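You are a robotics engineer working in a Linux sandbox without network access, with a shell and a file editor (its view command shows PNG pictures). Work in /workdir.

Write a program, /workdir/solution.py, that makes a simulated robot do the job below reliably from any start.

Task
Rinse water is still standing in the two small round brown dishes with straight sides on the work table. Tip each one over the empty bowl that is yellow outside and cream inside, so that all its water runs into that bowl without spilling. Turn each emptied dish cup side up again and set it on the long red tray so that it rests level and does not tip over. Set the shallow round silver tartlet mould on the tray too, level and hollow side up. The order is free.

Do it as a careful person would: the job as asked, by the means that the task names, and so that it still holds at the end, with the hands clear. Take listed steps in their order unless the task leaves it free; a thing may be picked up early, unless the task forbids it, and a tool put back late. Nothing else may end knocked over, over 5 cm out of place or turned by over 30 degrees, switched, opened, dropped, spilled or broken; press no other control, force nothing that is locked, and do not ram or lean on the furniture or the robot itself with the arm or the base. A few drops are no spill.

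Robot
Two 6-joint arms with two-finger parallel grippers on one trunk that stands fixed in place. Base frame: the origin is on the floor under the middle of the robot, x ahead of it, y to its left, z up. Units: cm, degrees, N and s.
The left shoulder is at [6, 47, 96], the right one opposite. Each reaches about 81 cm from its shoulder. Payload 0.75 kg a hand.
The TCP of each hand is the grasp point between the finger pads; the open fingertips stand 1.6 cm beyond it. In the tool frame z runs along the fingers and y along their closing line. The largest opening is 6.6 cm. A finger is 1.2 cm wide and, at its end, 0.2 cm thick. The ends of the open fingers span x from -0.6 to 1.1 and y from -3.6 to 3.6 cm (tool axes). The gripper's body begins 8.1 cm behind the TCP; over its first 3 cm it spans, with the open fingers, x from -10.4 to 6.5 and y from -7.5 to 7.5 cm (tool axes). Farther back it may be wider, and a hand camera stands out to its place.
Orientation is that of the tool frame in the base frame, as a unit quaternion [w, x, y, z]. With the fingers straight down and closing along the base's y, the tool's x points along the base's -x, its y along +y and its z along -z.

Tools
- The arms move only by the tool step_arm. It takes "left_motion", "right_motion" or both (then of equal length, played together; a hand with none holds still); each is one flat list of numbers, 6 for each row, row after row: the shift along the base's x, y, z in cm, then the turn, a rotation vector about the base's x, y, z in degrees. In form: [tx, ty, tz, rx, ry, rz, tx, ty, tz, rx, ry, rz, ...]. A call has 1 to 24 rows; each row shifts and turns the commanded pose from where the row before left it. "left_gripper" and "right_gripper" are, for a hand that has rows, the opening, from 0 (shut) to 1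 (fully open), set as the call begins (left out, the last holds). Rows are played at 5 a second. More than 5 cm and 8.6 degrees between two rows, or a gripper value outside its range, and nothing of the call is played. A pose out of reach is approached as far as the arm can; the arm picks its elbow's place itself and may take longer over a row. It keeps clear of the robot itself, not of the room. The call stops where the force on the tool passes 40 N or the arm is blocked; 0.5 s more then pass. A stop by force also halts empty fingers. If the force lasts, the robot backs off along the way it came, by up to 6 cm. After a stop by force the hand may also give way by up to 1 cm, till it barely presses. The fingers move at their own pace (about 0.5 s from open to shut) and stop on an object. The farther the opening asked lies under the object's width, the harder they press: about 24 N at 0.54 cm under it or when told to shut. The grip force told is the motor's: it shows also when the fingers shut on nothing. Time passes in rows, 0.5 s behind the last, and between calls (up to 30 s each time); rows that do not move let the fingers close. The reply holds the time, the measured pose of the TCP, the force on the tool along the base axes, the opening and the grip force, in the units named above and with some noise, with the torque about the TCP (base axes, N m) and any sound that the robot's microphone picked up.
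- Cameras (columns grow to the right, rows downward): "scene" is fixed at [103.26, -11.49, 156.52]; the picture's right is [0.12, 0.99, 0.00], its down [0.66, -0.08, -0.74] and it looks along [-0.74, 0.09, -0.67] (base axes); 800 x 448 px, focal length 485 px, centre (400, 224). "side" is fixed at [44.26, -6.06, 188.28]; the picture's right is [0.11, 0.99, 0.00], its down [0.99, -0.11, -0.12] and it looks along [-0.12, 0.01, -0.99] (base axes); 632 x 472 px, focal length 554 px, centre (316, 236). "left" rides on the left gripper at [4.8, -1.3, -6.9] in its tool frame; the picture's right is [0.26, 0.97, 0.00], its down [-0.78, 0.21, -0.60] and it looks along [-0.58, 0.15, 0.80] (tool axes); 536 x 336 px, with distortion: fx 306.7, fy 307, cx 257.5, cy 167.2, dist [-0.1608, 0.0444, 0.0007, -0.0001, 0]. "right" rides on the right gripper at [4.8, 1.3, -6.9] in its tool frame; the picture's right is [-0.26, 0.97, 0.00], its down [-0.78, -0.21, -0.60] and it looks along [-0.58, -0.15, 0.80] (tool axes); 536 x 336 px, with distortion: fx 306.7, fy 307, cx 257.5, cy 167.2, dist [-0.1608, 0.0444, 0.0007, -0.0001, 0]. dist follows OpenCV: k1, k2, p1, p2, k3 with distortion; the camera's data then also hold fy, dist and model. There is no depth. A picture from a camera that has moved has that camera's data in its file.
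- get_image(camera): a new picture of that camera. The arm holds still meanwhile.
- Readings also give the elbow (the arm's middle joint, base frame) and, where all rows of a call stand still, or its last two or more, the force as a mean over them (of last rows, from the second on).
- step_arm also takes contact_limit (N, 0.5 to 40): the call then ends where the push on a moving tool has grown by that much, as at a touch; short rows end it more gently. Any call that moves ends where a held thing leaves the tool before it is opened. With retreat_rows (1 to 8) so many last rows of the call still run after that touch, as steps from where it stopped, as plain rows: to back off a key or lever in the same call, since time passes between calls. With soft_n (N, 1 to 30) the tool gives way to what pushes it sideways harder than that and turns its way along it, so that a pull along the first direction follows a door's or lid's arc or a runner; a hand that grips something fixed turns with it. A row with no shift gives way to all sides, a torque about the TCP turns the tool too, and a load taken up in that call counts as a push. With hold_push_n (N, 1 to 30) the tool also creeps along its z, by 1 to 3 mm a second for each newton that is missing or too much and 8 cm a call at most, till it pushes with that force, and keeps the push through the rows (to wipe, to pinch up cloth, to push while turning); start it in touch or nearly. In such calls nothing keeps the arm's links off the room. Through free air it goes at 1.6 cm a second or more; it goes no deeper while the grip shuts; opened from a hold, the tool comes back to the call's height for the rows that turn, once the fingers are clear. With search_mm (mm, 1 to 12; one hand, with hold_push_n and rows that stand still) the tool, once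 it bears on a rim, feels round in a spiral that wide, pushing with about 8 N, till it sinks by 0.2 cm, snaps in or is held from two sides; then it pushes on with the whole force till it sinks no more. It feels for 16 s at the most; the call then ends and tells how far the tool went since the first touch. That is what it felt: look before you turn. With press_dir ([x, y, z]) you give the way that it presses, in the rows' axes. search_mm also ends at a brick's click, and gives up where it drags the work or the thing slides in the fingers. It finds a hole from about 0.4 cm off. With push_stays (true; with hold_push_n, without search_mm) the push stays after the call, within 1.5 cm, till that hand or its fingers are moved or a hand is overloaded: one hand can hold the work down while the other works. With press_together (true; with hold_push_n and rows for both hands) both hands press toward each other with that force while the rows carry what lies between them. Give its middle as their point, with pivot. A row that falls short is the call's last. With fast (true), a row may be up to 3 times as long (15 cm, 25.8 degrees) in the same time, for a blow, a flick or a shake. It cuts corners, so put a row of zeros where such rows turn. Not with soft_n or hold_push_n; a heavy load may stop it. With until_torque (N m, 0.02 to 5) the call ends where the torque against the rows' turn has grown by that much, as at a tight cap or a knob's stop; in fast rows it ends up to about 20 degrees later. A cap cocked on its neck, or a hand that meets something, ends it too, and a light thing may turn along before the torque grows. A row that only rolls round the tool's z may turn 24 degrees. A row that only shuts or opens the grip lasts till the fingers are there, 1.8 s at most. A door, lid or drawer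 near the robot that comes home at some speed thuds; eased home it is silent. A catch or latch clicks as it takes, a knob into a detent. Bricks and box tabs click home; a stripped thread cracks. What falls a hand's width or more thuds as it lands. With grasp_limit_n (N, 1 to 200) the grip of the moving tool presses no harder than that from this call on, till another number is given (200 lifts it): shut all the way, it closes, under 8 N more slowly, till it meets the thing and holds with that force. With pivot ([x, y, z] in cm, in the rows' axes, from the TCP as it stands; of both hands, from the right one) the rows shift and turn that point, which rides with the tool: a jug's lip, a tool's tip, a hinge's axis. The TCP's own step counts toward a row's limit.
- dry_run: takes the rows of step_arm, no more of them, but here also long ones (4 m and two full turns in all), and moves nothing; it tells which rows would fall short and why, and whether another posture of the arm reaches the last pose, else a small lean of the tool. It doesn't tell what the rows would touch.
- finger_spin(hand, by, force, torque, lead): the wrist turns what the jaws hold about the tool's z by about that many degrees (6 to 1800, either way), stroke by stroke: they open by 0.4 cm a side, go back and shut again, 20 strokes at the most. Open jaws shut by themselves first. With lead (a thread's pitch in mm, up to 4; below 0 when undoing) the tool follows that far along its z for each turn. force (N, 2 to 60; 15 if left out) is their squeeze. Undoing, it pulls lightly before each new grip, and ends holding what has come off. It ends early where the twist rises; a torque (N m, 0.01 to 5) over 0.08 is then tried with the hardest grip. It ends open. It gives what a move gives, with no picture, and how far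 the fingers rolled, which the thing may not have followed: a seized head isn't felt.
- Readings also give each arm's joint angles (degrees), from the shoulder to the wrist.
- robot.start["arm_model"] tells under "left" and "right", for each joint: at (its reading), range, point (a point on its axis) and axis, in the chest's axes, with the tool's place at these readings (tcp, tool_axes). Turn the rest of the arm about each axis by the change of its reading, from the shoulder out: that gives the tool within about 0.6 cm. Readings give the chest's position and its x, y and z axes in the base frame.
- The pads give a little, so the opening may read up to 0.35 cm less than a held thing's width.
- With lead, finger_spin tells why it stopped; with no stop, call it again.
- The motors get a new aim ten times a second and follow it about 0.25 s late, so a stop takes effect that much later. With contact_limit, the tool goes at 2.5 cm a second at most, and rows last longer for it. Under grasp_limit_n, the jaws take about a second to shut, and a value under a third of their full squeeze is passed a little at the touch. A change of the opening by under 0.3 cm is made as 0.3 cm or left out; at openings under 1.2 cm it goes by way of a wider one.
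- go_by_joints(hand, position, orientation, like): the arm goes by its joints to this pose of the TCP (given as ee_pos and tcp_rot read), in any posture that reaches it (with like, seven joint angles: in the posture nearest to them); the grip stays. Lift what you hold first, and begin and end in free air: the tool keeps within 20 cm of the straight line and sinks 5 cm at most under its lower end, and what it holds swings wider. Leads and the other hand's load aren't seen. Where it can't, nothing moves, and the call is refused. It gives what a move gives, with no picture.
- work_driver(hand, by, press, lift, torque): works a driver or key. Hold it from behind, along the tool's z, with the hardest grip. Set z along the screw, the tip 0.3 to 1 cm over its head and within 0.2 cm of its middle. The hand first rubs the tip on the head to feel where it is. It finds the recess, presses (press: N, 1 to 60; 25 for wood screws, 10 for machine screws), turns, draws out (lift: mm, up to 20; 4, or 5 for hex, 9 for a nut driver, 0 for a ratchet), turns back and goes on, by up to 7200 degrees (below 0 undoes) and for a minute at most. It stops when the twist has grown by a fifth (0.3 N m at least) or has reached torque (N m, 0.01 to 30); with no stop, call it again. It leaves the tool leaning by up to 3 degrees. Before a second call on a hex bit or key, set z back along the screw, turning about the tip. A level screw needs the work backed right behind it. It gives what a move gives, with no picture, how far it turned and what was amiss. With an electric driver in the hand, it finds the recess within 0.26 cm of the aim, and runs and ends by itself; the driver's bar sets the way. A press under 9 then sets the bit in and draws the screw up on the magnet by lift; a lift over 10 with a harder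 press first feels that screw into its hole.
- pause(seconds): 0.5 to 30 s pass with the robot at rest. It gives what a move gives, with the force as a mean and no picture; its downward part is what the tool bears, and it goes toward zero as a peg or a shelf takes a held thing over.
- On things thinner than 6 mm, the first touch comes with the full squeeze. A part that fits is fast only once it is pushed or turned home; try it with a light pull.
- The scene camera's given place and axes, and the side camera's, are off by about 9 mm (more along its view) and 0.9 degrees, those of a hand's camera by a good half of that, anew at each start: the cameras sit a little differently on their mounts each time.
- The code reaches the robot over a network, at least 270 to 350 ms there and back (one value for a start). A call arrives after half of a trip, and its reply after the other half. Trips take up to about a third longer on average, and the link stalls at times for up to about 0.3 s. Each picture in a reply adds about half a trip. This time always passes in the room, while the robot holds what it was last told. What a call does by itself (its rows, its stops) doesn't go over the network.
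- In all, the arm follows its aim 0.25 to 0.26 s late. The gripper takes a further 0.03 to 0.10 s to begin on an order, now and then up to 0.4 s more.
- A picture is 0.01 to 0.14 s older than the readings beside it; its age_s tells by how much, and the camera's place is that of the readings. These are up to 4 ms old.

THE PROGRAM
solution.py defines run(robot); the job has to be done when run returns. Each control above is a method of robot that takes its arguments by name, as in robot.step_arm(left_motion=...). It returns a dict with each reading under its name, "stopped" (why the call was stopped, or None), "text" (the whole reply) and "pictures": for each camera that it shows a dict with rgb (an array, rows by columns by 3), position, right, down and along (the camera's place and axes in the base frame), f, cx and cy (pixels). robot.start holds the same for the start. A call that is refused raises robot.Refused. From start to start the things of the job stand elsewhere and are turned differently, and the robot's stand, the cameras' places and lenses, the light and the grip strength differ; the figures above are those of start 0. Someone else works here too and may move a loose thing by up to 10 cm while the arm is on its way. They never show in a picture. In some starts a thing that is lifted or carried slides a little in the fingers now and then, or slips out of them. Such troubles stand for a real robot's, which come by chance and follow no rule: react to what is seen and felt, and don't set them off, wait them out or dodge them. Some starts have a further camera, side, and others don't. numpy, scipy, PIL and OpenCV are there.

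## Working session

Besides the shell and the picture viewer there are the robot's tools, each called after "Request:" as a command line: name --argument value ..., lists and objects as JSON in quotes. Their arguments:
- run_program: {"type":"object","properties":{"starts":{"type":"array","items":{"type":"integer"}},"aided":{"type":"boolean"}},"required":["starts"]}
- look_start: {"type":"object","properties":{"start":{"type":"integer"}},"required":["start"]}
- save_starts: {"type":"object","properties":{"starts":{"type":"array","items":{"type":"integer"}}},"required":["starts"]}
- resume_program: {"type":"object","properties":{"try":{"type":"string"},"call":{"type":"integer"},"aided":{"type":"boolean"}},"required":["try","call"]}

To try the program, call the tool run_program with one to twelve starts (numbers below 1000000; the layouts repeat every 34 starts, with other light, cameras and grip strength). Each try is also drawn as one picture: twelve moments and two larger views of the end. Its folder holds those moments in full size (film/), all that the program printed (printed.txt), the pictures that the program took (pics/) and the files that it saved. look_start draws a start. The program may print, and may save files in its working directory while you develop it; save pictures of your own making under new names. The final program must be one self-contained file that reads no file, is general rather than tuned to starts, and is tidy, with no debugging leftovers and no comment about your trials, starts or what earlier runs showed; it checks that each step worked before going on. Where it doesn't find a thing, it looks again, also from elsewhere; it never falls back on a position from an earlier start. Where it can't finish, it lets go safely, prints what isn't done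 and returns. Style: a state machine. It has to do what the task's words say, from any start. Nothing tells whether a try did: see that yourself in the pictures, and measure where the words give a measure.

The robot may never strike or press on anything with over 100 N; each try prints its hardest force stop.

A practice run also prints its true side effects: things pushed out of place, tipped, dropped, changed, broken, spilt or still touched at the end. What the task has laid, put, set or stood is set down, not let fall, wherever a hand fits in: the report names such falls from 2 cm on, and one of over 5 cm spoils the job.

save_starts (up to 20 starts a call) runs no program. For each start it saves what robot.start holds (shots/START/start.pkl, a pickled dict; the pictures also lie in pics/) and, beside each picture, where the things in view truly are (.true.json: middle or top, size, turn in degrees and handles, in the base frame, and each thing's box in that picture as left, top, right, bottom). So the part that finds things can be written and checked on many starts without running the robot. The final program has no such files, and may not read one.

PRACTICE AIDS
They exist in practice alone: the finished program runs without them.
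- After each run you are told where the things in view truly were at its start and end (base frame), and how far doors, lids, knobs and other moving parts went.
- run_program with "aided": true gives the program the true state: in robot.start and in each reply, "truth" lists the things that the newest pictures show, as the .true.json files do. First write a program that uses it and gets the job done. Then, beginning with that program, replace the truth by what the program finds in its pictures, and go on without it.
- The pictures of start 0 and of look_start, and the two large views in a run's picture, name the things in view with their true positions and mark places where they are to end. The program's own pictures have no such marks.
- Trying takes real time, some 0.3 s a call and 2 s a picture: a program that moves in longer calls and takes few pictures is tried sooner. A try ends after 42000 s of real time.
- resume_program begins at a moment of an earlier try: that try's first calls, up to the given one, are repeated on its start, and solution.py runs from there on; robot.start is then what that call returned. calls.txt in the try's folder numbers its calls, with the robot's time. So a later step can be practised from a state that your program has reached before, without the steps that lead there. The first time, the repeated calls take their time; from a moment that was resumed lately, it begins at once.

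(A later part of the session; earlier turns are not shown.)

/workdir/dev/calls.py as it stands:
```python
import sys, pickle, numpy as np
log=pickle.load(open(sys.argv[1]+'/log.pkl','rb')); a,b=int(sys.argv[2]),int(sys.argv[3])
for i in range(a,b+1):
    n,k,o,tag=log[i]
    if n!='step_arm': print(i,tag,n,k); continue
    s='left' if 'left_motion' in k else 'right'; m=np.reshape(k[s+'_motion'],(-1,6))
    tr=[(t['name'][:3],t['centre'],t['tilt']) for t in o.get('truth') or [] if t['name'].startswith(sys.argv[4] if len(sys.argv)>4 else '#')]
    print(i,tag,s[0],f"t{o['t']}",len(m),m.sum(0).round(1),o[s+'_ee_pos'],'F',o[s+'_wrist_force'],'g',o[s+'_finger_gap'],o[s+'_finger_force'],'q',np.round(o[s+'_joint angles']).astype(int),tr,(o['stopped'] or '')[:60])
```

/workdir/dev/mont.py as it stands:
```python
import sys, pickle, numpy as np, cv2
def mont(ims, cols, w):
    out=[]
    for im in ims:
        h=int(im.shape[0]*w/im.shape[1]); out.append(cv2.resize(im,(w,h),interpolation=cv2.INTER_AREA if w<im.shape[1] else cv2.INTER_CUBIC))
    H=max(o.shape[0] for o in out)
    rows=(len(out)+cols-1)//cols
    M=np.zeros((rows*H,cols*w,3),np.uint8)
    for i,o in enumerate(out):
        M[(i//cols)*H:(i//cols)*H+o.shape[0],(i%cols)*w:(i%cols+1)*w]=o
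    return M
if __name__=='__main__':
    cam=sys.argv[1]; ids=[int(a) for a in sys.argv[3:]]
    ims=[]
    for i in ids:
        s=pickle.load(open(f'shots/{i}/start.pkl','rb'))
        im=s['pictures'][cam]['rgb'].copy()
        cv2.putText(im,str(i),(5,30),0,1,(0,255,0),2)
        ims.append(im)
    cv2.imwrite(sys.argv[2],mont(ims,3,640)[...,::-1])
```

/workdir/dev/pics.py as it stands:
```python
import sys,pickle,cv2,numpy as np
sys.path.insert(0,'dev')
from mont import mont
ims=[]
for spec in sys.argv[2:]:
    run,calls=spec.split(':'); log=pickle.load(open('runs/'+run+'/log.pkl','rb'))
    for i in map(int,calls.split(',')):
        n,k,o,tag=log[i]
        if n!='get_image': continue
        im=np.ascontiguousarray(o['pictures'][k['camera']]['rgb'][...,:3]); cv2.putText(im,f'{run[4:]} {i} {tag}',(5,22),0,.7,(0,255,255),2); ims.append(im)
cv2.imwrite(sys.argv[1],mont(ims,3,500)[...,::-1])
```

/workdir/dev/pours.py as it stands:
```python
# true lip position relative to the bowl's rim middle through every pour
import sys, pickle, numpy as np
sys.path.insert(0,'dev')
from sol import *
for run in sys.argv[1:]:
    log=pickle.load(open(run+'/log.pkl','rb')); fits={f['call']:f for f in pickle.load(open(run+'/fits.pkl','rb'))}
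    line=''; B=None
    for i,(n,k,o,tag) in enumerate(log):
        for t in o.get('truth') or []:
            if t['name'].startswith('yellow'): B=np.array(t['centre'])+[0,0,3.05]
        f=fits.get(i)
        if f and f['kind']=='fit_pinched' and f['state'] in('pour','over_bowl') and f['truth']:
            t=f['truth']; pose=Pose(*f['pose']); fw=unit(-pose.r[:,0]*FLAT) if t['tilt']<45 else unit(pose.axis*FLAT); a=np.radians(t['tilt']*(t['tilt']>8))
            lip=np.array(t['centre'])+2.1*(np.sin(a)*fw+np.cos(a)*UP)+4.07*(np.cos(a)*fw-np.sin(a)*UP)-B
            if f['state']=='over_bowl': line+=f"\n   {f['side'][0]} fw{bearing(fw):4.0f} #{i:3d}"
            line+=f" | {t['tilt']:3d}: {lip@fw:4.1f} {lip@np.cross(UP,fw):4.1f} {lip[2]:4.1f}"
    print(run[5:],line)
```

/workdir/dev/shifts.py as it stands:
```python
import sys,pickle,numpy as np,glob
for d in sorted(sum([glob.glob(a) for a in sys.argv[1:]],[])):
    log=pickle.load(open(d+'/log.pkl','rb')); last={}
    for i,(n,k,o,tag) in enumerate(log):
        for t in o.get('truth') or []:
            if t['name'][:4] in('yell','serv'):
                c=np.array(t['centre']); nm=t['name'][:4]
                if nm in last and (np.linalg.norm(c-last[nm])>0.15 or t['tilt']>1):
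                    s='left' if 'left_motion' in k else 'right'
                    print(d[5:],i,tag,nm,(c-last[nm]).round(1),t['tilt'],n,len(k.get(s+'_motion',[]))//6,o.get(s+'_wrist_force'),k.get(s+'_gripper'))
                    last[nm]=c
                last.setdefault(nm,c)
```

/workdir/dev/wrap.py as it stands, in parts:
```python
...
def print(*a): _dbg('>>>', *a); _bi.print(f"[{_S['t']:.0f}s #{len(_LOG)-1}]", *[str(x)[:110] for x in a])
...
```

```bash
cd /workdir; export OMP_NUM_THREADS=1 OPENBLAS_NUM_THREADS=1; for x in "419 49 56" "420 94 101" "432 92 99" "435 49 56"; do set -- $x; echo == $1; python dev/calls.py runs/014_start$1 $2 $3 ram | cut -c1-250; done; grep -l "left the tool" runs/*/printed.txt; cat runs/014_start419/calls.txt | sed -n 50,58p | cut -c1-300
```

```text
== 419
49 grasp get_image {'camera': 'left'}
50 lift l t87.0 8 [0.  0.  4.3 0.  0.  0. ] [36.16, 13.38, 85.96] F [-0.2, 0.8, -12.3] g 0.67 33.9 q [ 59  18   0 113 -47  36  72] [('ram', [36.8, 17.0, 84.5], 1), ('ram', [41.0, -34.8, 82.1], 0)] 
51 lift get_image {'camera': 'left'}
52 toward_bowl l t89.4 4 [-1.  -4.3 -0.2  0.1  0.1 -5.8] [35.48, 8.88, 87.31] F [-5.9, 13.1, 0.5] g 0.67 33.3 q [ 62  20   0 107 -45  37  67] [('ram', [36.6, 12.4, 85.7], 3), ('ram', [41.0, -34.8, 82.1], 0)] 
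53 toward_bowl get_image {'camera': 'left'}
54 over_bowl l t92.4 14 [ -4.2 -17.8   7.    0.8   0.4 -24.1] [34.61, 4.37, 92.04] F [0.5, -0.9, 1.3] g 0.0 26.0 q [ 65  20   0  96 -35  44  52] [('ram', [34.9, 7.4, 82.1], 0), ('ram', [41.0, -34.8, 82.1], 0)] stopped in row 5 (left hand): the held t
55 recover l t94.4 5 [0. 0. 0. 0. 0. 0.] [34.61, 4.44, 92.03] F [-1.9, 6.2, -2.0] g 4.38 0.0 q [ 65  20   0  96 -35  44  52] [('ram', [34.9, 7.4, 82.1], 0), ('ram', [41.0, -34.8, 82.1], 0)] 
56 recover l t96.9 8 [-2.3  1.2  6.3 -0.1 -0.1 -0. ] [32.42, 5.56, 96.99] F [0.3, 2.1, -9.3] g 4.38 0.0 q [ 67  14   0  95 -31  52  48] [('ram', [34.9, 7.4, 82.1], 0), ('ram', [41.0, -34.8, 82.1], 0)] 
== 420
94 grasp r t162.6 8 [ 1.8  1.4 -4.1  0.  -0.  -0. ] [31.59, -15.02, 83.2] F [-6.1, -8.9, 3.4] g 4.4 0.0 q [ 55  14   0 123 -18  23  29] [('ram', [53.1, 3.0, 82.5], 0), ('ram', [34.0, -17.8, 82.1], 0)] 
95 grasp r t164.6 5 [0. 0. 0. 0. 0. 0.] [31.73, -14.91, 83.25] F [-7.1, -9.2, 1.7] g 0.56 32.4 q [ 55  14   0 123 -18  22  30] [('ram', [53.1, 3.0, 82.5], 0), ('ram', [34.1, -17.6, 82.1], 0)] 
96 grasp get_image {'camera': 'right'}
97 lift r t167.6 8 [ 0.   0.   4.1  0.   0.  -0. ] [31.51, -15.28, 85.76] F [-0.1, -1.5, -12.4] g 0.52 32.3 q [ 55  11   0 121 -15  30  26] [('ram', [53.1, 3.0, 82.5], 0), ('ram', [33.8, -18.1, 84.4], 3)] 
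98 lift get_image {'camera': 'right'}
99 over_bowl r t170.8 14 [-1.1 18.7  6.9 -0.   0.1 10. ] [31.48, -7.7, 93.22] F [4.2, 9.6, 3.4] g 0.0 22.6 q [ 60  12   0 102 -11  44  22] [('ram', [53.1, 3.0, 82.5], 0), ('ram', [32.0, -11.9, 82.1], 0)] stopped in row 7 (right hand): the held thing 
100 recover r t172.9 5 [0. 0. 0. 0. 0. 0.] [31.55, -7.84, 93.11] F [5.2, 7.0, 1.8] g 4.36 0.1 q [ 60  12   0 102 -11  44  22] [('ram', [53.1, 3.0, 82.5], 0), ('ram', [32.0, -11.9, 82.1], 0)] 
101 recover r t175.3 8 [-1.4 -1.2  6.5 -0.   0.   0. ] [30.14, -9.15, 98.71] F [0.3, 0.1, -10.0] g 4.36 0.2 q [ 61   6   0  99 -10  55  21] [('ram', [53.1, 3.0, 82.5], 0), ('ram', [32.0, -11.9, 82.1], 0)] 
== 432
92 grasp r t155.7 9 [ 2.   1.5 -4.2  0.   0.   0. ] [45.65, -31.21, 83.25] F [-12.1, -4.0, 4.3] g 4.36 0.1 q [ 18  16   0 119  22  24 -52] [('ram', [54.3, -9.4, 82.5], 0), ('ram', [48.6, -33.8, 82.1], 0)] 
93 grasp r t157.8 5 [0. 0. 0. 0. 0. 0.] [45.86, -31.12, 83.39] F [-8.2, -4.1, 4.5] g 0.33 32.8 q [ 18  17   0 119  22  24 -52] [('ram', [54.3, -9.4, 82.5], 0), ('ram', [48.4, -33.6, 82.2], 1)] 
94 grasp get_image {'camera': 'right'}
95 lift r t160.9 8 [ 0.   0.   4.4  0.  -0.   0. ] [45.38, -31.23, 85.94] F [-2.9, -0.6, -13.1] g 0.3 33.1 q [ 18  13   0 117  17  31 -47] [('ram', [54.3, -9.4, 82.5], 0), ('ram', [47.9, -33.7, 84.1], 4)] 
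96 lift get_image {'camera': 'right'}
97 toward_bowl r t164.8 10 [-6.6 11.9  2.4  0.6  0.1  4.2] [39.17, -19.34, 89.06] F [-0.2, 2.6, -0.3] g 0.0 24.0 q [ 39  10   0 115   5  32 -21] [('ram', [54.3, -9.4, 82.5], 0), ('ram', [42.6, -24.7, 83.9], 40)] stopped in row 10 (right hand): the he
98 recover r t166.9 5 [0. 0. 0. 0. 0. 0.] [39.15, -19.32, 89.05] F [0.6, 2.5, 1.7] g 4.42 0.0 q [ 39  10   0 115   5  32 -21] [('ram', [54.4, -9.4, 82.5], 0), ('ram', [42.6, -24.7, 83.9], 40)] 
99 recover r t169.4 8 [-1.2 -1.3  6.7 -0.  -0.  -0. ] [37.81, -20.84, 94.6] F [-0.3, -0.9, -8.6] g 4.42 0.1 q [ 38   2   0 113   4  44 -20] [('ram', [54.4, -9.4, 82.5], 0), ('ram', [42.6, -24.7, 83.9], 40)] 
== 435
49 grasp r t88.8 8 [ 0.7  3.  -3.2  0.   0.   0. ] [30.8, 13.51, 83.59] F [-9.4, -25.1, 1.3] g 4.4 0.2 q [ 66  50   0  60   8  39 -20] [('ram', [34.7, 12.3, 82.1], 0), ('ram', [46.1, -35.3, 82.1], 0)] 
50 grasp r t91.0 5 [0. 0. 0. 0. 0. 0.] [30.81, 13.63, 83.64] F [-6.9, -16.9, 1.6] g 0.48 26.2 q [ 66  50   0  60   8  39 -20] [('ram', [34.6, 12.3, 82.2], 1), ('ram', [46.1, -35.3, 82.1], 0)] 
51 grasp get_image {'camera': 'right'}
52 lift r t94.6 9 [ 0.   0.   5.4  0.   0.  -0. ] [30.49, 13.1, 85.42] F [0.6, -1.2, -9.7] g 0.44 26.5 q [ 66  49   0  57   7  46 -19] [('ram', [34.2, 11.8, 83.6], 6), ('ram', [46.1, -35.3, 82.1], 0)] 
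53 lift get_image {'camera': 'right'}
54 over_bowl r t97.4 13 [ -0.1 -17.5   4.4   0.    0.  -10. ] [30.39, 9.54, 89.94] F [-1.6, -1.6, -1.2] g 0.0 19.0 q [ 65  38   0  70   6  43 -17] [('ram', [33.9, 11.0, 82.1], 0), ('ram', [46.1, -35.3, 82.1], 0)] stopped in row 4 (right hand): the he
55 recover r t99.5 5 [0. 0. 0. 0. 0. 0.] [30.43, 9.57, 89.96] F [2.9, 7.1, 1.7] g 4.36 0.1 q [ 65  38   0  70   6  43 -17] [('ram', [33.9, 11.0, 82.1], 0), ('ram', [46.1, -35.3, 82.1], 0)] 
56 recover r t102.0 8 [-0.7 -2.4  6.4 -0.  -0.  -0. ] [29.79, 7.62, 95.12] F [10.1, 22.5, -1.1] g 4.36 0.1 q [ 65  31   0  71   6  49 -17] [('ram', [33.9, 11.0, 82.1], 0), ('ram', [46.1, -35.3, 82.1], 0)] 
runs/009_start2/printed.txt
runs/009_start5/printed.txt
runs/010_start5/printed.txt
runs/011_start217/printed.txt
runs/013_start309/printed.txt
runs/014_start419/printed.txt
runs/014_start420/printed.txt
runs/014_start432/printed.txt
runs/014_start435/printed.txt
50 87.0 s step_arm
51 87.4 s get_image
52 89.4 s step_arm
53 89.8 s get_image
54 92.4 s step_arm
55 94.4 s step_arm
56 96.9 s step_arm
57 101.0 s step_arm
58 101.4 s get_image
```

```bash
cd /workdir && export OMP_NUM_THREADS=1 OPENBLAS_NUM_THREADS=1; cat > dev/carries.py <<'E'
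import sys, pickle, glob, numpy as np
from scipy.spatial.transform import Rotation as R
for run in sorted(sum([glob.glob(a) for a in sys.argv[1:]],[])):
    log=pickle.load(open(run+'/log.pkl','rb')); line=''; on=False; flag=False
    def out():
        if line and (flag or ALL): print(line)
    ALL=False
    for i,(n,k,o,tag) in enumerate(log):
        if n!='step_arm': continue
        s='left' if 'left_motion' in k else 'right'
        if k.get(s+'_gripper')==0: 
            out(); flag=False
            line=f'{run[5:]} {s[0]} #{i} F{o[s+"_finger_force"]:.0f}'; t0=o['t']; on=True; prev=None
        if not line or not on: continue
        if k.get(s+'_gripper',0)>0 or tag=='place': on=False; continue
        p=np.array(o[s+'_ee_pos']); w,x,y,z=o[s+'_tcp_rot']; r=R.from_quat([x,y,z,w]).as_matrix()
        T=[t for t in o.get('truth') or [] if t['name'][:3] in('ram','tar')]
        if not T: continue
        t=min(T,key=lambda t:np.linalg.norm(t['centre']-p)); d=(t['centre']-p)@r
        if prev is None: line+=' '+t['name'][:3]+f" g{o[s+'_finger_gap']:.2f}"; p0=p; last=d
        else:
            line+=f" |{tag[:6]} {o['t']-t0:.1f}s n{len(k[s+'_motion'])//6} h{p[2]-p0[2]:.1f} d{np.linalg.norm((p-p0)[:2]):.0f} {d[2]-prev[2]:+.1f} g{o[s+'_finger_gap']:.2f}"
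            if o['stopped']: line+=' STOP '+o['stopped'][11:18]; flag=True; on=False
            if d[2]-last[2]>0.75 and tag!='pour': flag=True
            last=d
        prev=d if prev is None else prev
    out()
E
python dev/carries.py 'runs/009*' 'runs/01*' | cut -c1-330
```

```text
009_start2 r #59 F33 ram g0.37 |lift 3.8s n8 h3.7 d0 +3.9 g0.00 STOP row 8 (
009_start5 r #104 F33 ram g0.62 |lift 3.2s n8 h3.2 d0 +0.0 g0.62 |over_b 6.5s n24 h9.3 d2 +8.4 g0.00 STOP row 6 (
009_start7 l #156 F33 ram g0.76 |lift 3.1s n8 h2.5 d0 +2.1 g0.52 |over_b 9.0s n22 h10.1 d25 +2.1 g0.52 |pour 13.3s n7 h9.2 d25 +2.1 g0.50 |pour 19.6s n24 h14.0 d21 +2.1 g0.50 |pour 25.6s n23 h14.1 d18 +1.9 g0.48 |pour 31.1s n20 h10.2 d25 +2.1 g0.46 |over_t 35.8s n16 h5.5 d18 +1.4 g0.28 |over_t 39.4s n5 h4.9 d20 +1.4 g0.28
010_start5 l #50 F33 ram g0.55 |lift 3.2s n8 h2.5 d0 +0.1 g0.55 |over_b 6.4s n16 h6.5 d6 +5.8 g0.00 STOP row 5 (
011_start211 l #12 F24 tar g0.00 |lift 3.1s n8 h2.6 d1 +2.4 g0.00
011_start212 l #11 F20 tar g0.00 |lift 3.0s n8 h3.0 d0 +6.3 g0.00
011_start214 l #14 F23 tar g0.00 |lift 3.1s n8 h3.3 d0 +3.0 g0.00
011_start217 r #100 F33 ram g0.72 |lift 3.1s n8 h2.6 d0 -0.1 g0.72 |over_b 6.6s n22 h4.4 d11 +3.9 g0.00 STOP row 7 (
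011_start217 r #117 F33 ram g0.48 |lift 3.2s n8 h2.6 d0 -0.0 g0.48 |over_b 8.5s n18 h10.9 d25 +2.8 g0.30 |pour 13.1s n7 h14.2 d25 +2.9 g0.30 |pour 19.3s n23 h15.4 d22 +2.9 g0.30 |pour 25.7s n24 h15.4 d20 +2.8 g0.30 |pour 30.1s n20 h13.4 d25 +7.9 g0.00 STOP row 16 
011_start223 l #11 F16 tar g0.00 |lift 3.2s n8 h3.0 d0 +6.2 g0.00 |over_t 6.9s n10 h4.1 d17 -0.4 g0.00
011_start228 r #88 F32 ram g0.34 |lift 3.3s n8 h2.6 d0 +0.1 g0.34 |over_b 9.5s n22 h10.1 d33 +0.9 g0.31 |pour 13.2s n6 h12.2 d33 +0.8 g0.31 |pour 19.5s n23 h14.6 d30 +0.5 g0.31 |pour 26.0s n24 h15.5 d26 +0.5 g0.31 |pour 30.9s n20 h10.0 d34 +0.9 g0.31 |over_t 35.6s n15 h5.5 d16 +1.0 g0.31
012_start226 r #83 F33 ram g0.63 |lift 3.1s n8 h2.6 d0 +0.1 g0.63 |toward 5.4s n4 h4.0 d5 +0.1 g0.63 |over_b 9.6s n13 h10.4 d22 +1.2 g0.33 |pour 13.3s n6 h10.7 d22 +1.1 g0.33 |pour 19.6s n24 h12.1 d19 +0.9 g0.33 |pour 26.0s n24 h14.9 d18 +0.9 g0.33 |pour 31.0s n21 h9.6 d22 +1.3 g0.30 |over_t 35.4s n14 h4.7 d19 +1.4 g0.30
013_start309 r #97 F27 ram g0.68 |lift 3.4s n8 h2.8 d0 -0.0 g0.68 |over_b 6.7s n13 h8.7 d5 +7.9 g0.00 STOP row 5 (
013_start335 l #52 F31 ram g0.54 |lift 3.1s n8 h2.8 d0 +1.8 g0.31 |recove 6.0s n4 h3.1 d0 +1.9 g0.31 |recove 7.5s n3 h2.9 d0 +1.8 g0.31 |recove 8.8s n3 h2.7 d0 +1.8 g0.31 |recove 10.3s n3 h2.6 d1 +1.8 g0.31 |recove 11.6s n3 h2.2 d1 +1.8 g0.31 |recove 13.0s n3 h2.0 d1 +1.8 g0.31 |recove 14.5s n3 h1.7 d1 +1.8 g0.31 |recove 15.9s n
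013_start338 l #22 F33 tar g0.58 |lift 3.0s n8 h3.2 d1 +0.7 g0.16 |over_t 7.6s n15 h4.1 d27 +1.5 g0.16
014_start419 l #48 F33 ram g0.70 |lift 3.2s n8 h2.3 d1 +0.1 g0.67 |toward 5.6s n4 h3.7 d4 +0.2 g0.67 |over_b 8.6s n14 h8.4 d9 +6.7 g0.00 STOP row 5 (
014_start420 r #95 F32 ram g0.56 |lift 3.0s n8 h2.5 d0 +0.2 g0.52 |over_b 6.2s n14 h10.0 d7 +8.2 g0.00 STOP row 7 (
014_start424 l #17 F33 tar g0.49 |lift 3.3s n9 h2.8 d1 -0.1 g0.48 |over_t 7.2s n12 h4.2 d21 +0.7 g0.43
014_start432 r #93 F33 ram g0.33 |lift 3.1s n8 h2.5 d0 +0.6 g0.30 |toward 7.0s n10 h5.7 d14 +3.0 g0.00 STOP row 10 
014_start435 r #50 F26 ram g0.48 |lift 3.6s n9 h1.8 d1 +0.4 g0.44 |over_b 6.4s n13 h6.3 d4 +6.9 g0.00 STOP row 4 (
```

```bash
cd /workdir && export OMP_NUM_THREADS=1 OPENBLAS_NUM_THREADS=1; sed -n 1,60p runs/014_start425/debug.txt | cut -c1-220; python dev/calls.py runs/014_start425 20 30 tar | cut -c1-250; python dev/shifts.py 'runs/014_*' | grep yell; python dev/pours.py runs/014_*
```

```text
[0s #1] survey
    [('bowl', [35.1, 0.8], ''), ('mould', [40.5, 39.4], ''), ('dish', [32.5, 18.2], 'wet'), ('dish', [34.3, -30.2], 'wet')] [53.   4.2]
[0s #3] plan
    left mould grip y [ 0.91  0.   -0.42] z [-0.42  0.   -0.91]
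[6s #4] approach
    measure #5 mould m 0.96 [40.7 38.4 81.9] moved [ 0.2 -1.   0. ] tilt 1.0 skew [-3.   0.3  0. ] mount [ 0.33  0.44 -0.67] 0.73 err [-0.5 -0.4 -0. ]
[10s #8] line_up
    fit_standing #9 m 0.32 d(tool) [1.73 0.36 0.38] dtilt 0.9 tilt 1 gap 3.18 err [ 1.2  6.  -1.3] true [38.0, 31.4, 81.0] 0
      nudge [-1.6   1.82  7.38] -> z 90.64 lag [-0.85 -0.06 -0.37] Fz -12.4
>>> line_up: the mould has left its place
[19s #11] recover
[21s #12] survey
    [('bowl', [35.3, -0.2], ''), ('mould', [37.4, 31.1], ''), ('dish', [32.6, 17.1], 'wet'), ('dish', [34.5, -31.2], 'wet')] [53.2  3.2]
[21s #14] plan
    left mould grip y [-0.91  0.    0.42] z [-0.42  0.   -0.91]
[21s #14] approach
    measure #15 mould m 1.60 [38.4 30.7 82. ] moved [ 1.  -0.4  0.1] tilt 0.3 skew [-3.7  1.1  0. ] mount [ 0.33  0.44 -0.67] 0.73 err [ 0.4 -0.7  0.1]
[28s #18] line_up
    fit_standing #19 m 2.50 d(tool) [-0.45  0.14  0.02] dtilt 0.4 tilt 0 gap 3.18 err [ 0.6 -1.2  0.1] true [38.0, 31.4, 81.0] 0
[34s #20] grasp
      nudge [ 1.61 -0.68 -1.72] -> z 83.16 lag [-0.72  0.52  0.4 ] Fz 4.8
      nudge [-0.  -0.  -0.3] -> z 82.94 lag [-0.64  0.52  0.48] Fz 5.8
      nudge [-0.  -0.  -0.3] -> z 82.77 lag [-0.53  0.41  0.61] Fz 5.9
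      nudge [-0.  -0.  -0.3] -> z 82.49 lag [-0.47  0.33  0.63] Fz 5.2
      nudge [-0.  -0.  -0.3] -> z 82.21 lag [-0.41  0.34  0.65] Fz 8.2
      nudge [-0.  -0.  -0.3] -> z 82.21 lag [-0.37  0.3   0.95] Fz 16.1
   !! 27 stopped in row 1 (left hand): the force on the tool passed its limit at 40 N (the readings are from after the stop); the commanded pose is now the measured one ['stopped in row 1 (left hand): the force on the to
>>> grasp: stopped in row 1 (left hand): the force on the tool passed its limit at 40 N (the readings are from after the stop); the commanded pose is now the measured one
[47s #28] recover
      nudge [-2.01 -0.31  6.58] -> z 88.06 lag [-0.24  0.33 -0.73] Fz -10.6
[56s #31] survey
    [('bowl', [35.8, -0.5], ''), ('mould', [38.4, 30.7], ''), ('dish', [33.2, 16.9], 'wet'), ('dish', [35.0, -31.5], 'wet')] [53.7  2.9]
[56s #33] plan
    left mould grip y [ 0.91  0.   -0.42] z [-0.42  0.   -0.91]
[56s #33] approach
    measure #34 mould m 1.78 [37.8 30.2 81.9] moved [-0.6 -0.4 -0.1] tilt 0.3 skew [-3.8  0.3  0. ] mount [ 0.33  0.44 -0.67] 0.73 err [-0.3 -0.4 -0. ]
[62s #37] line_up
    fit_standing #38 m 2.32 d(tool) [ 0.61 -0.13 -0.14] dtilt 1.2 tilt 1 gap 3.18 err [-0.8 -0.7 -0.4] true [38.1, 30.6, 81.0] 0
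[68s #39] grasp
      nudge [-0.26 -0.91 -1.53] -> z 82.80 lag [ 0.23 -0.16  0.53] Fz 6.2
      nudge [-0.  -0.  -0.3] -> z 82.50 lag [ 0.12 -0.23  0.53] Fz 7.0
      nudge [-0.  -0.  -0.3] -> z 82.24 lag [ 0.18 -0.23  0.57] Fz 6.2
      nudge [-0.  -0.  -0.3] -> z 81.92 lag [ 0.19 -0.26  0.55] Fz 5.8
      nudge [-0.  -0.  -0.3] -> z 81.74 lag [ 0.17 -0.25  0.67] Fz 12.7
    hold #46 [1.8 1.9 1.8 1.5 1.6 1.6] tilt 0 gap 0.48 err [ 0.2 -1.  -0.5] true [37.1, 30.9, 81.0] 1
[80s #47] lift
      nudge [0.   0.   4.13] -> z 84.53 lag [-0.58  0.11 -0.67] Fz -11.8
    hold #48 [1.8 2.1 2.  1.6 1.5 1.5] tilt 2 gap 0.48 err [ 0.3 -0.8 -0.6] true [36.3, 30.9, 83.9] 1
[83s #49] over_tray
    hold #50 [2.6 2.6 2.4 2.  1.9 1.8] tilt 2 gap 0.48 err [ 0.6 -0.4 -0.5] true [52.7, 21.3, 84.8] 1
[86s #53] place
      nudge [ 0.15 -0.22 -1.7 ] -> z 83.68 lag [-0.06  0.17  0.01] Fz 4.5
      nudge [-0.  -0.  -0.3] -> z 83.42 lag [-0.02  0.12  0.05] Fz 4.8
      nudge [-0.  -0.  -0.3] -> z 83.19 lag [0.02 0.1  0.12] Fz 6.4
      nudge [-0.  -0.  -0.3] -> z 82.95 lag [0.02 0.08 0.18] Fz 5.4
      nudge [-0.  -0.  -0.3] -> z 82.64 lag [0.05 0.03 0.17] Fz 5.2
      nudge [-0.  -0.  -0.3] -> z 82.39 lag [ 0.07 -0.01  0.22] Fz 6.3
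      nudge [-0.  -0.  -0.3] -> z 82.12 lag [0.07 0.02 0.25] Fz 8.4
      nudge [-0.  -0.  -0.3] -> z 82.14 lag [ 0.2  -0.07  0.57] Fz 9.1
      nudge [-0.  -0.  -0.3] -> z 82.12 lag [ 0.28 -0.12  0.85] Fz 12.5
20 grasp l t36.7 6 [ 1.6 -0.7 -1.7  0.   0.   0. ] [33.95, 29.19, 83.16] F [-9.7, 6.8, 4.8] g 3.18 0.1 q [ 46   7   0 136 -48  32   5] [('tar', [38.0, 31.4, 81.0], 0)] 
21 grasp l t38.7 5 [0. 0. 0. 0. 0. 0.] [34.01, 29.13, 83.19] F [-8.0, 9.3, 2.5] g 2.0 0.0 q [ 46   7   0 136 -48  32   5] [('tar', [38.0, 31.4, 81.0], 0)] 
22 grasp l t40.1 3 [ 0.   0.  -0.3 -0.  -0.  -0. ] [34.03, 29.19, 82.94] F [-5.0, 5.6, 5.8] g 2.0 0.1 q [ 46   8   0 136 -48  32   6] [('tar', [38.0, 31.4, 81.0], 0)] 
23 grasp l t41.5 3 [ 0.   0.  -0.3 -0.  -0.  -0. ] [34.14, 29.08, 82.77] F [-4.8, 4.0, 5.9] g 2.0 0.1 q [ 46   8   0 136 -49  32   7] [('tar', [38.0, 31.4, 81.0], 0)] 
24 grasp l t42.9 3 [ 0.   0.  -0.3 -0.  -0.  -0. ] [34.2, 29.0, 82.49] F [-3.3, 1.3, 5.2] g 2.0 0.1 q [ 46   9   0 136 -50  31   8] [('tar', [38.0, 31.4, 81.0], 0)] 
25 grasp l t44.4 3 [ 0.   0.  -0.3 -0.  -0.  -0. ] [34.26, 29.01, 82.21] F [-4.8, 1.5, 8.2] g 2.0 0.4 q [ 46  10   0 136 -51  31   9] [('tar', [38.0, 31.4, 81.0], 0)] 
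26 grasp l t45.8 3 [ 0.   0.  -0.3  0.  -0.  -0. ] [34.3, 28.97, 82.21] F [-4.8, 0.5, 16.1] g 2.04 1.2 q [ 46  10   0 136 -51  31  10] [('tar', [38.0, 31.4, 81.0], 0)] 
27 grasp l t46.8 5 [0. 0. 0. 0. 0. 0.] [34.4, 28.95, 82.21] F [0.5, 1.1, -0.2] g 0.96 2.0 q [ 46  10   0 136 -52  30  10] [('tar', [37.8, 31.1, 81.3], 6)] stopped in row 1 (left hand): the force on the tool passed i
28 recover l t48.8 5 [0. 0. 0. 0. 0. 0.] [34.42, 28.99, 82.23] F [-0.7, 3.5, 1.2] g 2.0 0.0 q [ 46  10   0 136 -52  31  10] [('tar', [38.1, 30.6, 81.0], 0)] 
29 recover l t51.3 8 [-2.  -0.3  6.6 -0.1 -0.1 -0. ] [32.15, 28.97, 88.06] F [0.6, 1.9, -10.6] g 2.0 0.1 q [ 50  -2   0 135 -38  42  -3] [('tar', [38.1, 30.6, 81.0], 0)] 
30 recover l t55.9 19 [ -8.7  36.   19.2 -29.1   6.8 122.8] [23.75, 64.29, 107.99] F [-7.5, -7.3, -10.0] g 2.0 0.1 q [-40 -22   0 108  -5  93   4] [('tar', [38.1, 30.6, 81.0], 0)] 
014_start309 107 pour yell [-0.1 -0.4  0. ] 0 step_arm 24 [-14.1, -7.1, 1.3] None
014_start411 108 pour yell [-0.4 -0.6  0. ] 0 step_arm 24 [-10.3, -5.3, 1.8] None
014_start309 
   l fw  30 # 57 |   3:  2.5  0.5  8.7 |  14:  2.0  0.3  5.3 |  66:  1.5  0.8  1.2 |   3:  2.5  0.5  6.5
   r fw -30 #102 |   1:  2.2 -0.8  7.9 |  17:  2.0 -1.0  4.6 |  70:  0.0 -2.0  0.1 |   1:  2.2 -0.3  6.4
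014_start411 
   l fw  30 # 58 |   2:  2.5  0.8  8.7 |  14:  1.8  0.5  5.4 |  67:  1.4  1.1  1.2 |   4:  2.5  0.8  6.4
   r fw -30 #103 |   0:  2.1 -0.7  7.7 |  17:  1.9 -0.8  4.4 |  70:  0.2 -1.5 -0.1 |   2:  2.2  0.3  6.0
014_start415 
   l fw-150 # 72 |   3:  1.9 -1.0  8.9 |  14:  1.8 -1.1  4.7 |  66:  2.4 -0.9  2.5 |   2:  2.0 -1.0  9.0
   r fw -30 #122 |   2:  0.4 -1.5  8.5 |  17:  0.2 -0.9  5.9 |  68:  0.8 -0.6  3.2 |   3:  0.5 -1.1  7.4
014_start418 
   l fw  30 # 54 |   3:  1.9  0.7  9.4 |  13:  1.7  0.5  6.3 |  64:  2.6  0.9  2.2 |   4:  1.9  0.8  8.0
   r fw -30 # 98 |   2:  2.4 -0.5  9.0 |  14:  2.0 -0.0  6.5 |  66:  2.1 -0.2  3.0 |   5:  2.5 -0.1  7.5
014_start419 
   r fw -30 # 73 |   2:  1.9 -0.9  7.0 |  17:  2.3 -0.4  5.2 |  68:  3.5  0.0  3.6 |   2:  2.1 -0.9  7.5
   r fw -30 #114 |   3:  2.1 -0.9  8.8 |  13:  2.3 -0.3  7.0 |  63:  4.1  0.2  4.1 |   3:  2.1 -0.6  7.8
014_start420 
   l fw  30 # 57 |   2:  1.0  0.6  8.7 |  14:  0.8  0.5  5.9 |  65:  1.1  1.0  1.5 |   4:  0.9  0.7  7.2
   r fw -30 #115 |   2:  1.8 -0.6  9.0 |  15:  1.5 -0.4  6.0 |  67:  1.3 -1.0  2.0 |   3:  1.8 -0.6  7.2
014_start422 
   l fw  40 # 53 |   3:  2.1  0.5  8.5 |  13:  1.8  0.1  4.6 |  65:  2.5 -0.6  3.1 |   4:  2.1  0.3  8.5
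   r fw -40 # 96 |   1:  2.2 -0.7  9.0 |  14:  2.1 -0.7  4.8 |  66:  2.2 -0.9  2.1 |   2:  2.1 -0.6  9.2
014_start423 
   l fw  40 # 59 |   0:  2.4  0.3  8.8 |  15:  2.1  0.2  4.1 |  67:  2.7 -0.6  2.8 |   0:  2.3  0.2  8.9
   r fw -30 #108 |   3:  1.9 -0.4  8.5 |  13:  1.5  0.1  6.4 |  65:  2.1 -0.4  2.5 |   4:  1.9 -0.2  7.2
014_start424 
   l fw  40 # 60 |   1:  2.5  0.5  9.0 |  17:  1.8  0.6  4.2 |  70:  0.7  1.3  1.2 |   1:  2.4  0.4  9.2
   r fw -30 #109 |   3:  1.0 -0.8  8.4 |  18:  1.0 -0.7  5.4 |  69:  0.6 -1.6  1.4 |   2:  1.1 -0.7  6.9
014_start425 
   l fw  41 # 86 |   2:  1.5 -0.2  8.2 |  14:  1.3 -0.3  3.7 |  65:  2.8 -1.6  3.3 |   2:  1.5 -0.2  8.4
   r fw -40 #133 |   1:  2.7 -0.9  9.0 |  15:  2.8 -0.8  5.1 |  65:  3.7 -0.9  2.3 |   1:  2.7 -0.7  9.2
014_start432 
   r fw -29 # 58 |   2:  1.7 -0.2  6.5 |  16:  1.7  0.0  4.6 |  69:  1.6 -0.1  2.3 |   3:  2.0 -0.2  6.7
   r fw 140 #134 |  11:  1.4  0.3  6.6 |  27:  0.8 -0.3  4.2 |  78: -0.1  0.0  1.4 |  13:  1.7  0.2  4.8
014_start435 
   r fw -29 # 71 |   3:  2.2 -0.1  7.0 |  15:  2.2 -0.1  5.4 |  67:  2.8  0.3  3.7 |   2:  2.6 -0.2  7.4
   r fw -20 #112 |   5:  2.6 -0.6  8.7 |  19:  2.2 -0.3  5.6 |  71:  2.3 -0.1  3.3 |   8:  2.6 -0.4  7.0
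```

```bash
cd /workdir && export OMP_NUM_THREADS=1 OPENBLAS_NUM_THREADS=1; sed -n '/#97\] toward/,/over_tray/p' runs/014_start432/debug.txt | cut -c1-220; python dev/calls.py runs/014_start432 100 135 ram | grep -v get_image | cut -c1-250; python dev/pics.py view/a.jpg 014_start432:101,102,104,106,108,113,117,118
```

```text
[161s #97] toward_bowl
   !! 97 stopped in row 10 (right hand): the held thing left the tool; the commanded pose is now the measured one ['stopped in row 10 (right hand): the held thing left the tool; the commanded pose is now the measured one
>>> toward_bowl: stopped in row 10 (right hand): the held thing left the tool; the commanded pose is now the measured one
[165s #98] recover
      nudge [-1.19 -1.32  6.66] -> z 94.60 lag [-0.17 -0.18 -1.12] Fz -8.6
[173s #101] survey
    [('mould', [53.8, 15.7], 'placed'), ('bowl', [35.5, -5.4], ''), ('dish', [42.7, -25.2], 'wet'), ('dish', [54.2, -9.4], 'placed')] [54.1 -1.7]
[173s #103] plan
    right dish grip y [ 1.    0.   -0.07] z [-0.06 -0.53 -0.85]
[173s #103] approach
>>> approach: the dish is not where it was seen
[188s #109] recover
[195s #110] survey
    [('mould', [53.8, 15.7], 'placed'), ('bowl', [35.5, -5.4], ''), ('dish', [42.7, -25.2], 'wet'), ('dish', [54.2, -9.4], 'placed')] [54.1 -1.7]
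[195s #112] plan
    right dish grip y [ 1.    0.   -0.07] z [-0.06 -0.37 -0.92]
[195s #112] approach
    measure #113 dish m 0.70 [ 41.8 -24.5  84.2] moved [-0.9  0.7  0. ] tilt 1.3 skew [7.  5.7 0. ] mount [-0.04  0.47 -0.6 ] 0.66 wet False err [-0.8  0.2 -1.8]
[202s #116] line_up
    fit_standing #117 m 1.04 d(tool) [-0.5  -0.07 -0.29] dtilt 0.6 tilt 1 gap 4.39 err [-0.7  0.5 -2.6] true [42.6, -24.7, 83.9] 40
      nudge [-0.98 -1.85  7.14] -> z 92.01 lag [-0.36 -0.03 -0.87] Fz -10.9
>>> line_up: the dish has left its place
[212s #119] recover
[216s #120] survey
    [('mould', [53.8, 15.7], 'placed'), ('bowl', [35.5, -5.4], ''), ('dish', [41.8, -24.5], 'wet'), ('dish', [54.2, -9.4], 'placed')] [53.6 -1.4]
[216s #122] plan
    right dish grip y [-1.    0.    0.07] z [-0.06  0.37 -0.92]
[216s #122] approach
    measure #123 dish m 2.25 [ 40.5 -24.   84.9] moved [-1.3  0.4  0.7] tilt 22.4 skew [7.  5.7 0. ] mount [-0.04  0.47 -0.6 ] 0.66 wet True err [-2.1  0.7 -1.1]
[222s #126] line_up
    fit_standing #127 m 1.89 d(tool) [-0.43  0.24  0.19] dtilt 3.5 tilt 26 gap 4.39 err [-0.7  0.7 -0.7] true [42.6, -24.7, 83.9] 40
[228s #128] grasp
      nudge [ 3.55 -0.14 -3.27] -> z 83.72 lag [-0.24 -0.44  0.38] Fz 6.3
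    hold #130 [2.4 2.5 1.6 1.1 0.8 0.8] tilt 23 gap 0.66 err [-0.8  0.8 -0.6] true [42.9, -24.8, 83.8] 34
[234s #131] lift
      nudge [0.   0.   4.41] -> z 86.71 lag [-0.34 -0.56 -1.03] Fz -11.3
    hold #132 [2.1 1.9 1.7 1.1 1.  1. ] tilt 22 gap 0.59 err [-0.7  0.8 -0.2] true [42.3, -25.3, 85.9] 32
[237s #133] toward_bowl
[237s #133] over_bowl
    hold #134 [1.9 1.9 1.6 1.3 1.1 1.4] tilt 0 gap 0.59 err [-0.7  0.5  0.5] true [37.7, -7.5, 91.5] 11
[242s #137] pour
    hold #138 [2.1 2.2 1.9 1.2 1.3 1.3] tilt 16 gap 0.59 err [-1.   0.6  0.5] true [38.7, -7.6, 90.3] 27
    hold #140 [2.  2.4 2.2 1.4 0.8 0.7] tilt 68 gap 0.59 err [-1.2  0.6 -0.4] true [37.9, -7.3, 91.1] 78
    hold #143 [1.4 1.5 1.4 1.4 0.9 1.2] tilt 2 gap 0.53 err [-0.6  0.4  0.7] true [37.6, -7.3, 89.8] 13
[262s #144] over_tray
100 recover r t173.2 15 [-14.3 -44.   12.3   1.4  24.1 -99.2] [23.67, -64.22, 108.33] F [-7.7, 7.4, -10.0] g 4.42 0.0 q [-43 -23   0 108  -1  92   1] [('ram', [54.4, -9.4, 82.5], 0), ('ram', [42.6, -24.7, 83.9], 40)] 
103 approach r t180.6 21 [ 16.1  31.5 -17.4   5.2 -38.1 123.1] [39.23, -33.13, 90.85] F [-12.5, -1.8, 0.6] g 6.6 0.0 q [   6    0    0  127   44   46 -105] [('ram', [54.4, -9.4, 82.5], 0), ('ram', [42.6, -24.7, 83.9], 40)] 
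105 approach r t184.5 6 [ 5.  -7.9  0.  -2.8 -2.1 -0.1] [44.29, -40.84, 90.87] F [-14.1, 2.1, 0.7] g 6.6 0.0 q [  -6    7    0  118   40   52 -112] [('ram', [54.4, -9.4, 82.5], 0), ('ram', [42.6, -24.7, 83.9], 40)] 
107 approach r t188.5 7 [-3.6 -9.7  6.1 -1.   0.8 -0.1] [41.03, -50.42, 95.87] F [0.4, 2.8, -10.0] g 6.6 0.0 q [ -22    2    0  114   33   70 -118] [('ram', [54.4, -9.4, 82.5], 0), ('ram', [42.6, -24.7, 83.9], 40)] 
109 recover r t194.8 18 [ -17.5  -14.    11.3   -3.7   32.2 -125.2] [23.84, -64.39, 108.32] F [-7.4, 6.8, -9.8] g 6.6 0.1 q [-41 -24   0 109  -4  90   3] [('ram', [54.4, -9.4, 82.5], 0), ('ram', [42.6, -24.7, 83.9], 40)] 
112 approach r t201.7 19 [ 15.1  33.3 -16.1  -1.9 -24.3 115.6] [38.37, -31.48, 92.16] F [-8.2, -4.0, 0.5] g 6.6 0.0 q [ 19  -5   0 128  20  38 -66] [('ram', [54.4, -9.4, 82.5], 0), ('ram', [42.6, -24.7, 83.9], 40)] 
116 line_up r t208.3 9 [-1.3  7.  -6.2 -1.1 -3.7 -0. ] [37.45, -24.53, 86.27] F [-1.6, -2.2, 7.2] g 4.39 0.1 q [ 34   5   0 130  12  20 -49] [('ram', [54.4, -9.4, 82.5], 0), ('ram', [42.6, -24.7, 83.9], 40)] 
118 line_up r t211.5 9 [-1.  -1.8  7.1 -0.2  0.1 -0. ] [36.15, -26.24, 92.01] F [-0.1, 1.0, -10.9] g 4.39 0.0 q [ 32  -5   0 128   9  33 -47] [('ram', [54.4, -9.4, 82.5], 0), ('ram', [42.6, -24.7, 83.9], 40)] 
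119 recover r t215.7 17 [ -12.8  -38.5   15.1    3.1   23.3 -116.7] [23.7, -64.34, 108.22] F [-7.5, 6.0, -9.7] g 4.39 0.1 q [-38 -25   0 111  -8  89   6] [('ram', [54.4, -9.4, 82.5], 0), ('ram', [42.6, -24.7, 83.9], 40)] 
122 approach r t222.2 17 [ 11.6  43.1 -15.9  -3.5 -28.1  26. ] [35.13, -22.17, 92.29] F [-7.8, -11.1, 0.4] g 6.6 0.0 q [ 55   4   0 119 -39  52  99] [('ram', [54.4, -9.4, 82.5], 0), ('ram', [42.6, -24.7, 83.9], 40)] 
126 line_up r t228.4 8 [  1.6  -5.8  -5.5  -2.7 -22.    0.5] [36.83, -27.51, 87.09] F [-6.6, -2.8, 5.1] g 4.39 0.1 q [ 56  10   0 139 -88  48 151] [('ram', [54.4, -9.4, 82.5], 0), ('ram', [42.6, -24.7, 83.9], 40)] 
128 grasp r t231.6 9 [ 3.5 -0.1 -3.3 -0.4  0.2 -0. ] [40.27, -27.92, 83.72] F [-8.1, -6.9, 6.3] g 4.39 0.1 q [ 50  19   0 135 -98  45 157] [('ram', [54.4, -9.4, 82.5], 0), ('ram', [42.6, -24.7, 83.9], 40)] 
129 grasp r t233.6 5 [0. 0. 0. 0. 0. 0.] [40.57, -27.64, 83.96] F [-3.7, -2.9, 5.1] g 0.66 32.9 q [ 50  19   0 134 -98  45 158] [('ram', [55.0, -9.4, 82.5], 0), ('ram', [42.8, -24.8, 83.8], 34)] 
131 lift r t236.7 8 [ 0.   0.   4.4 -0.   0.   0. ] [40.17, -28.04, 86.71] F [-1.9, -2.4, -11.3] g 0.59 33.0 q [ 50  13   0 134 -89  44 144] [('ram', [55.0, -9.4, 82.5], 0), ('ram', [42.3, -25.3, 85.9], 32)] 
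133 over_bowl r t241.6 17 [ -0.3  18.5   5.7 -20.   21.8  65.9] [40.06, -9.32, 93.24] F [-11.5, -11.7, -2.9] g 0.59 33.2 q [49 16  0 97 -4 39  1] [('ram', [55.0, -9.4, 82.5], 0), ('ram', [37.7, -7.5, 91.4], 11)] 
```

```bash
cd /workdir; ls; wc -l src/*.py; cat dev/build.sh; ls runs | tail -20
```

```text
dev
pics
runs
shots
solution.py
src
src_v1
src_v2
src_v3
src_v4
src_v5
start0
view
  172 src/a_head.py
  232 src/b_vision.py
  118 src/c_find.py
  289 src/d_arm.py
  491 src/e_job.py
 1302 total
#!/bin/sh
cd /workdir
cat src/a_head.py src/b_vision.py src/c_find.py src/d_arm.py src/e_job.py > dev/sol.py
if [ "$1" = final ]; then cp dev/sol.py solution.py; else cat dev/sol.py dev/wrap.py > solution.py; fi
013_start310
013_start311
013_start315
013_start335
013_start336
013_start337
013_start338
013_start339
014_start309
014_start411
014_start415
014_start418
014_start419
014_start420
014_start422
014_start423
014_start424
014_start425
014_start432
014_start435
```

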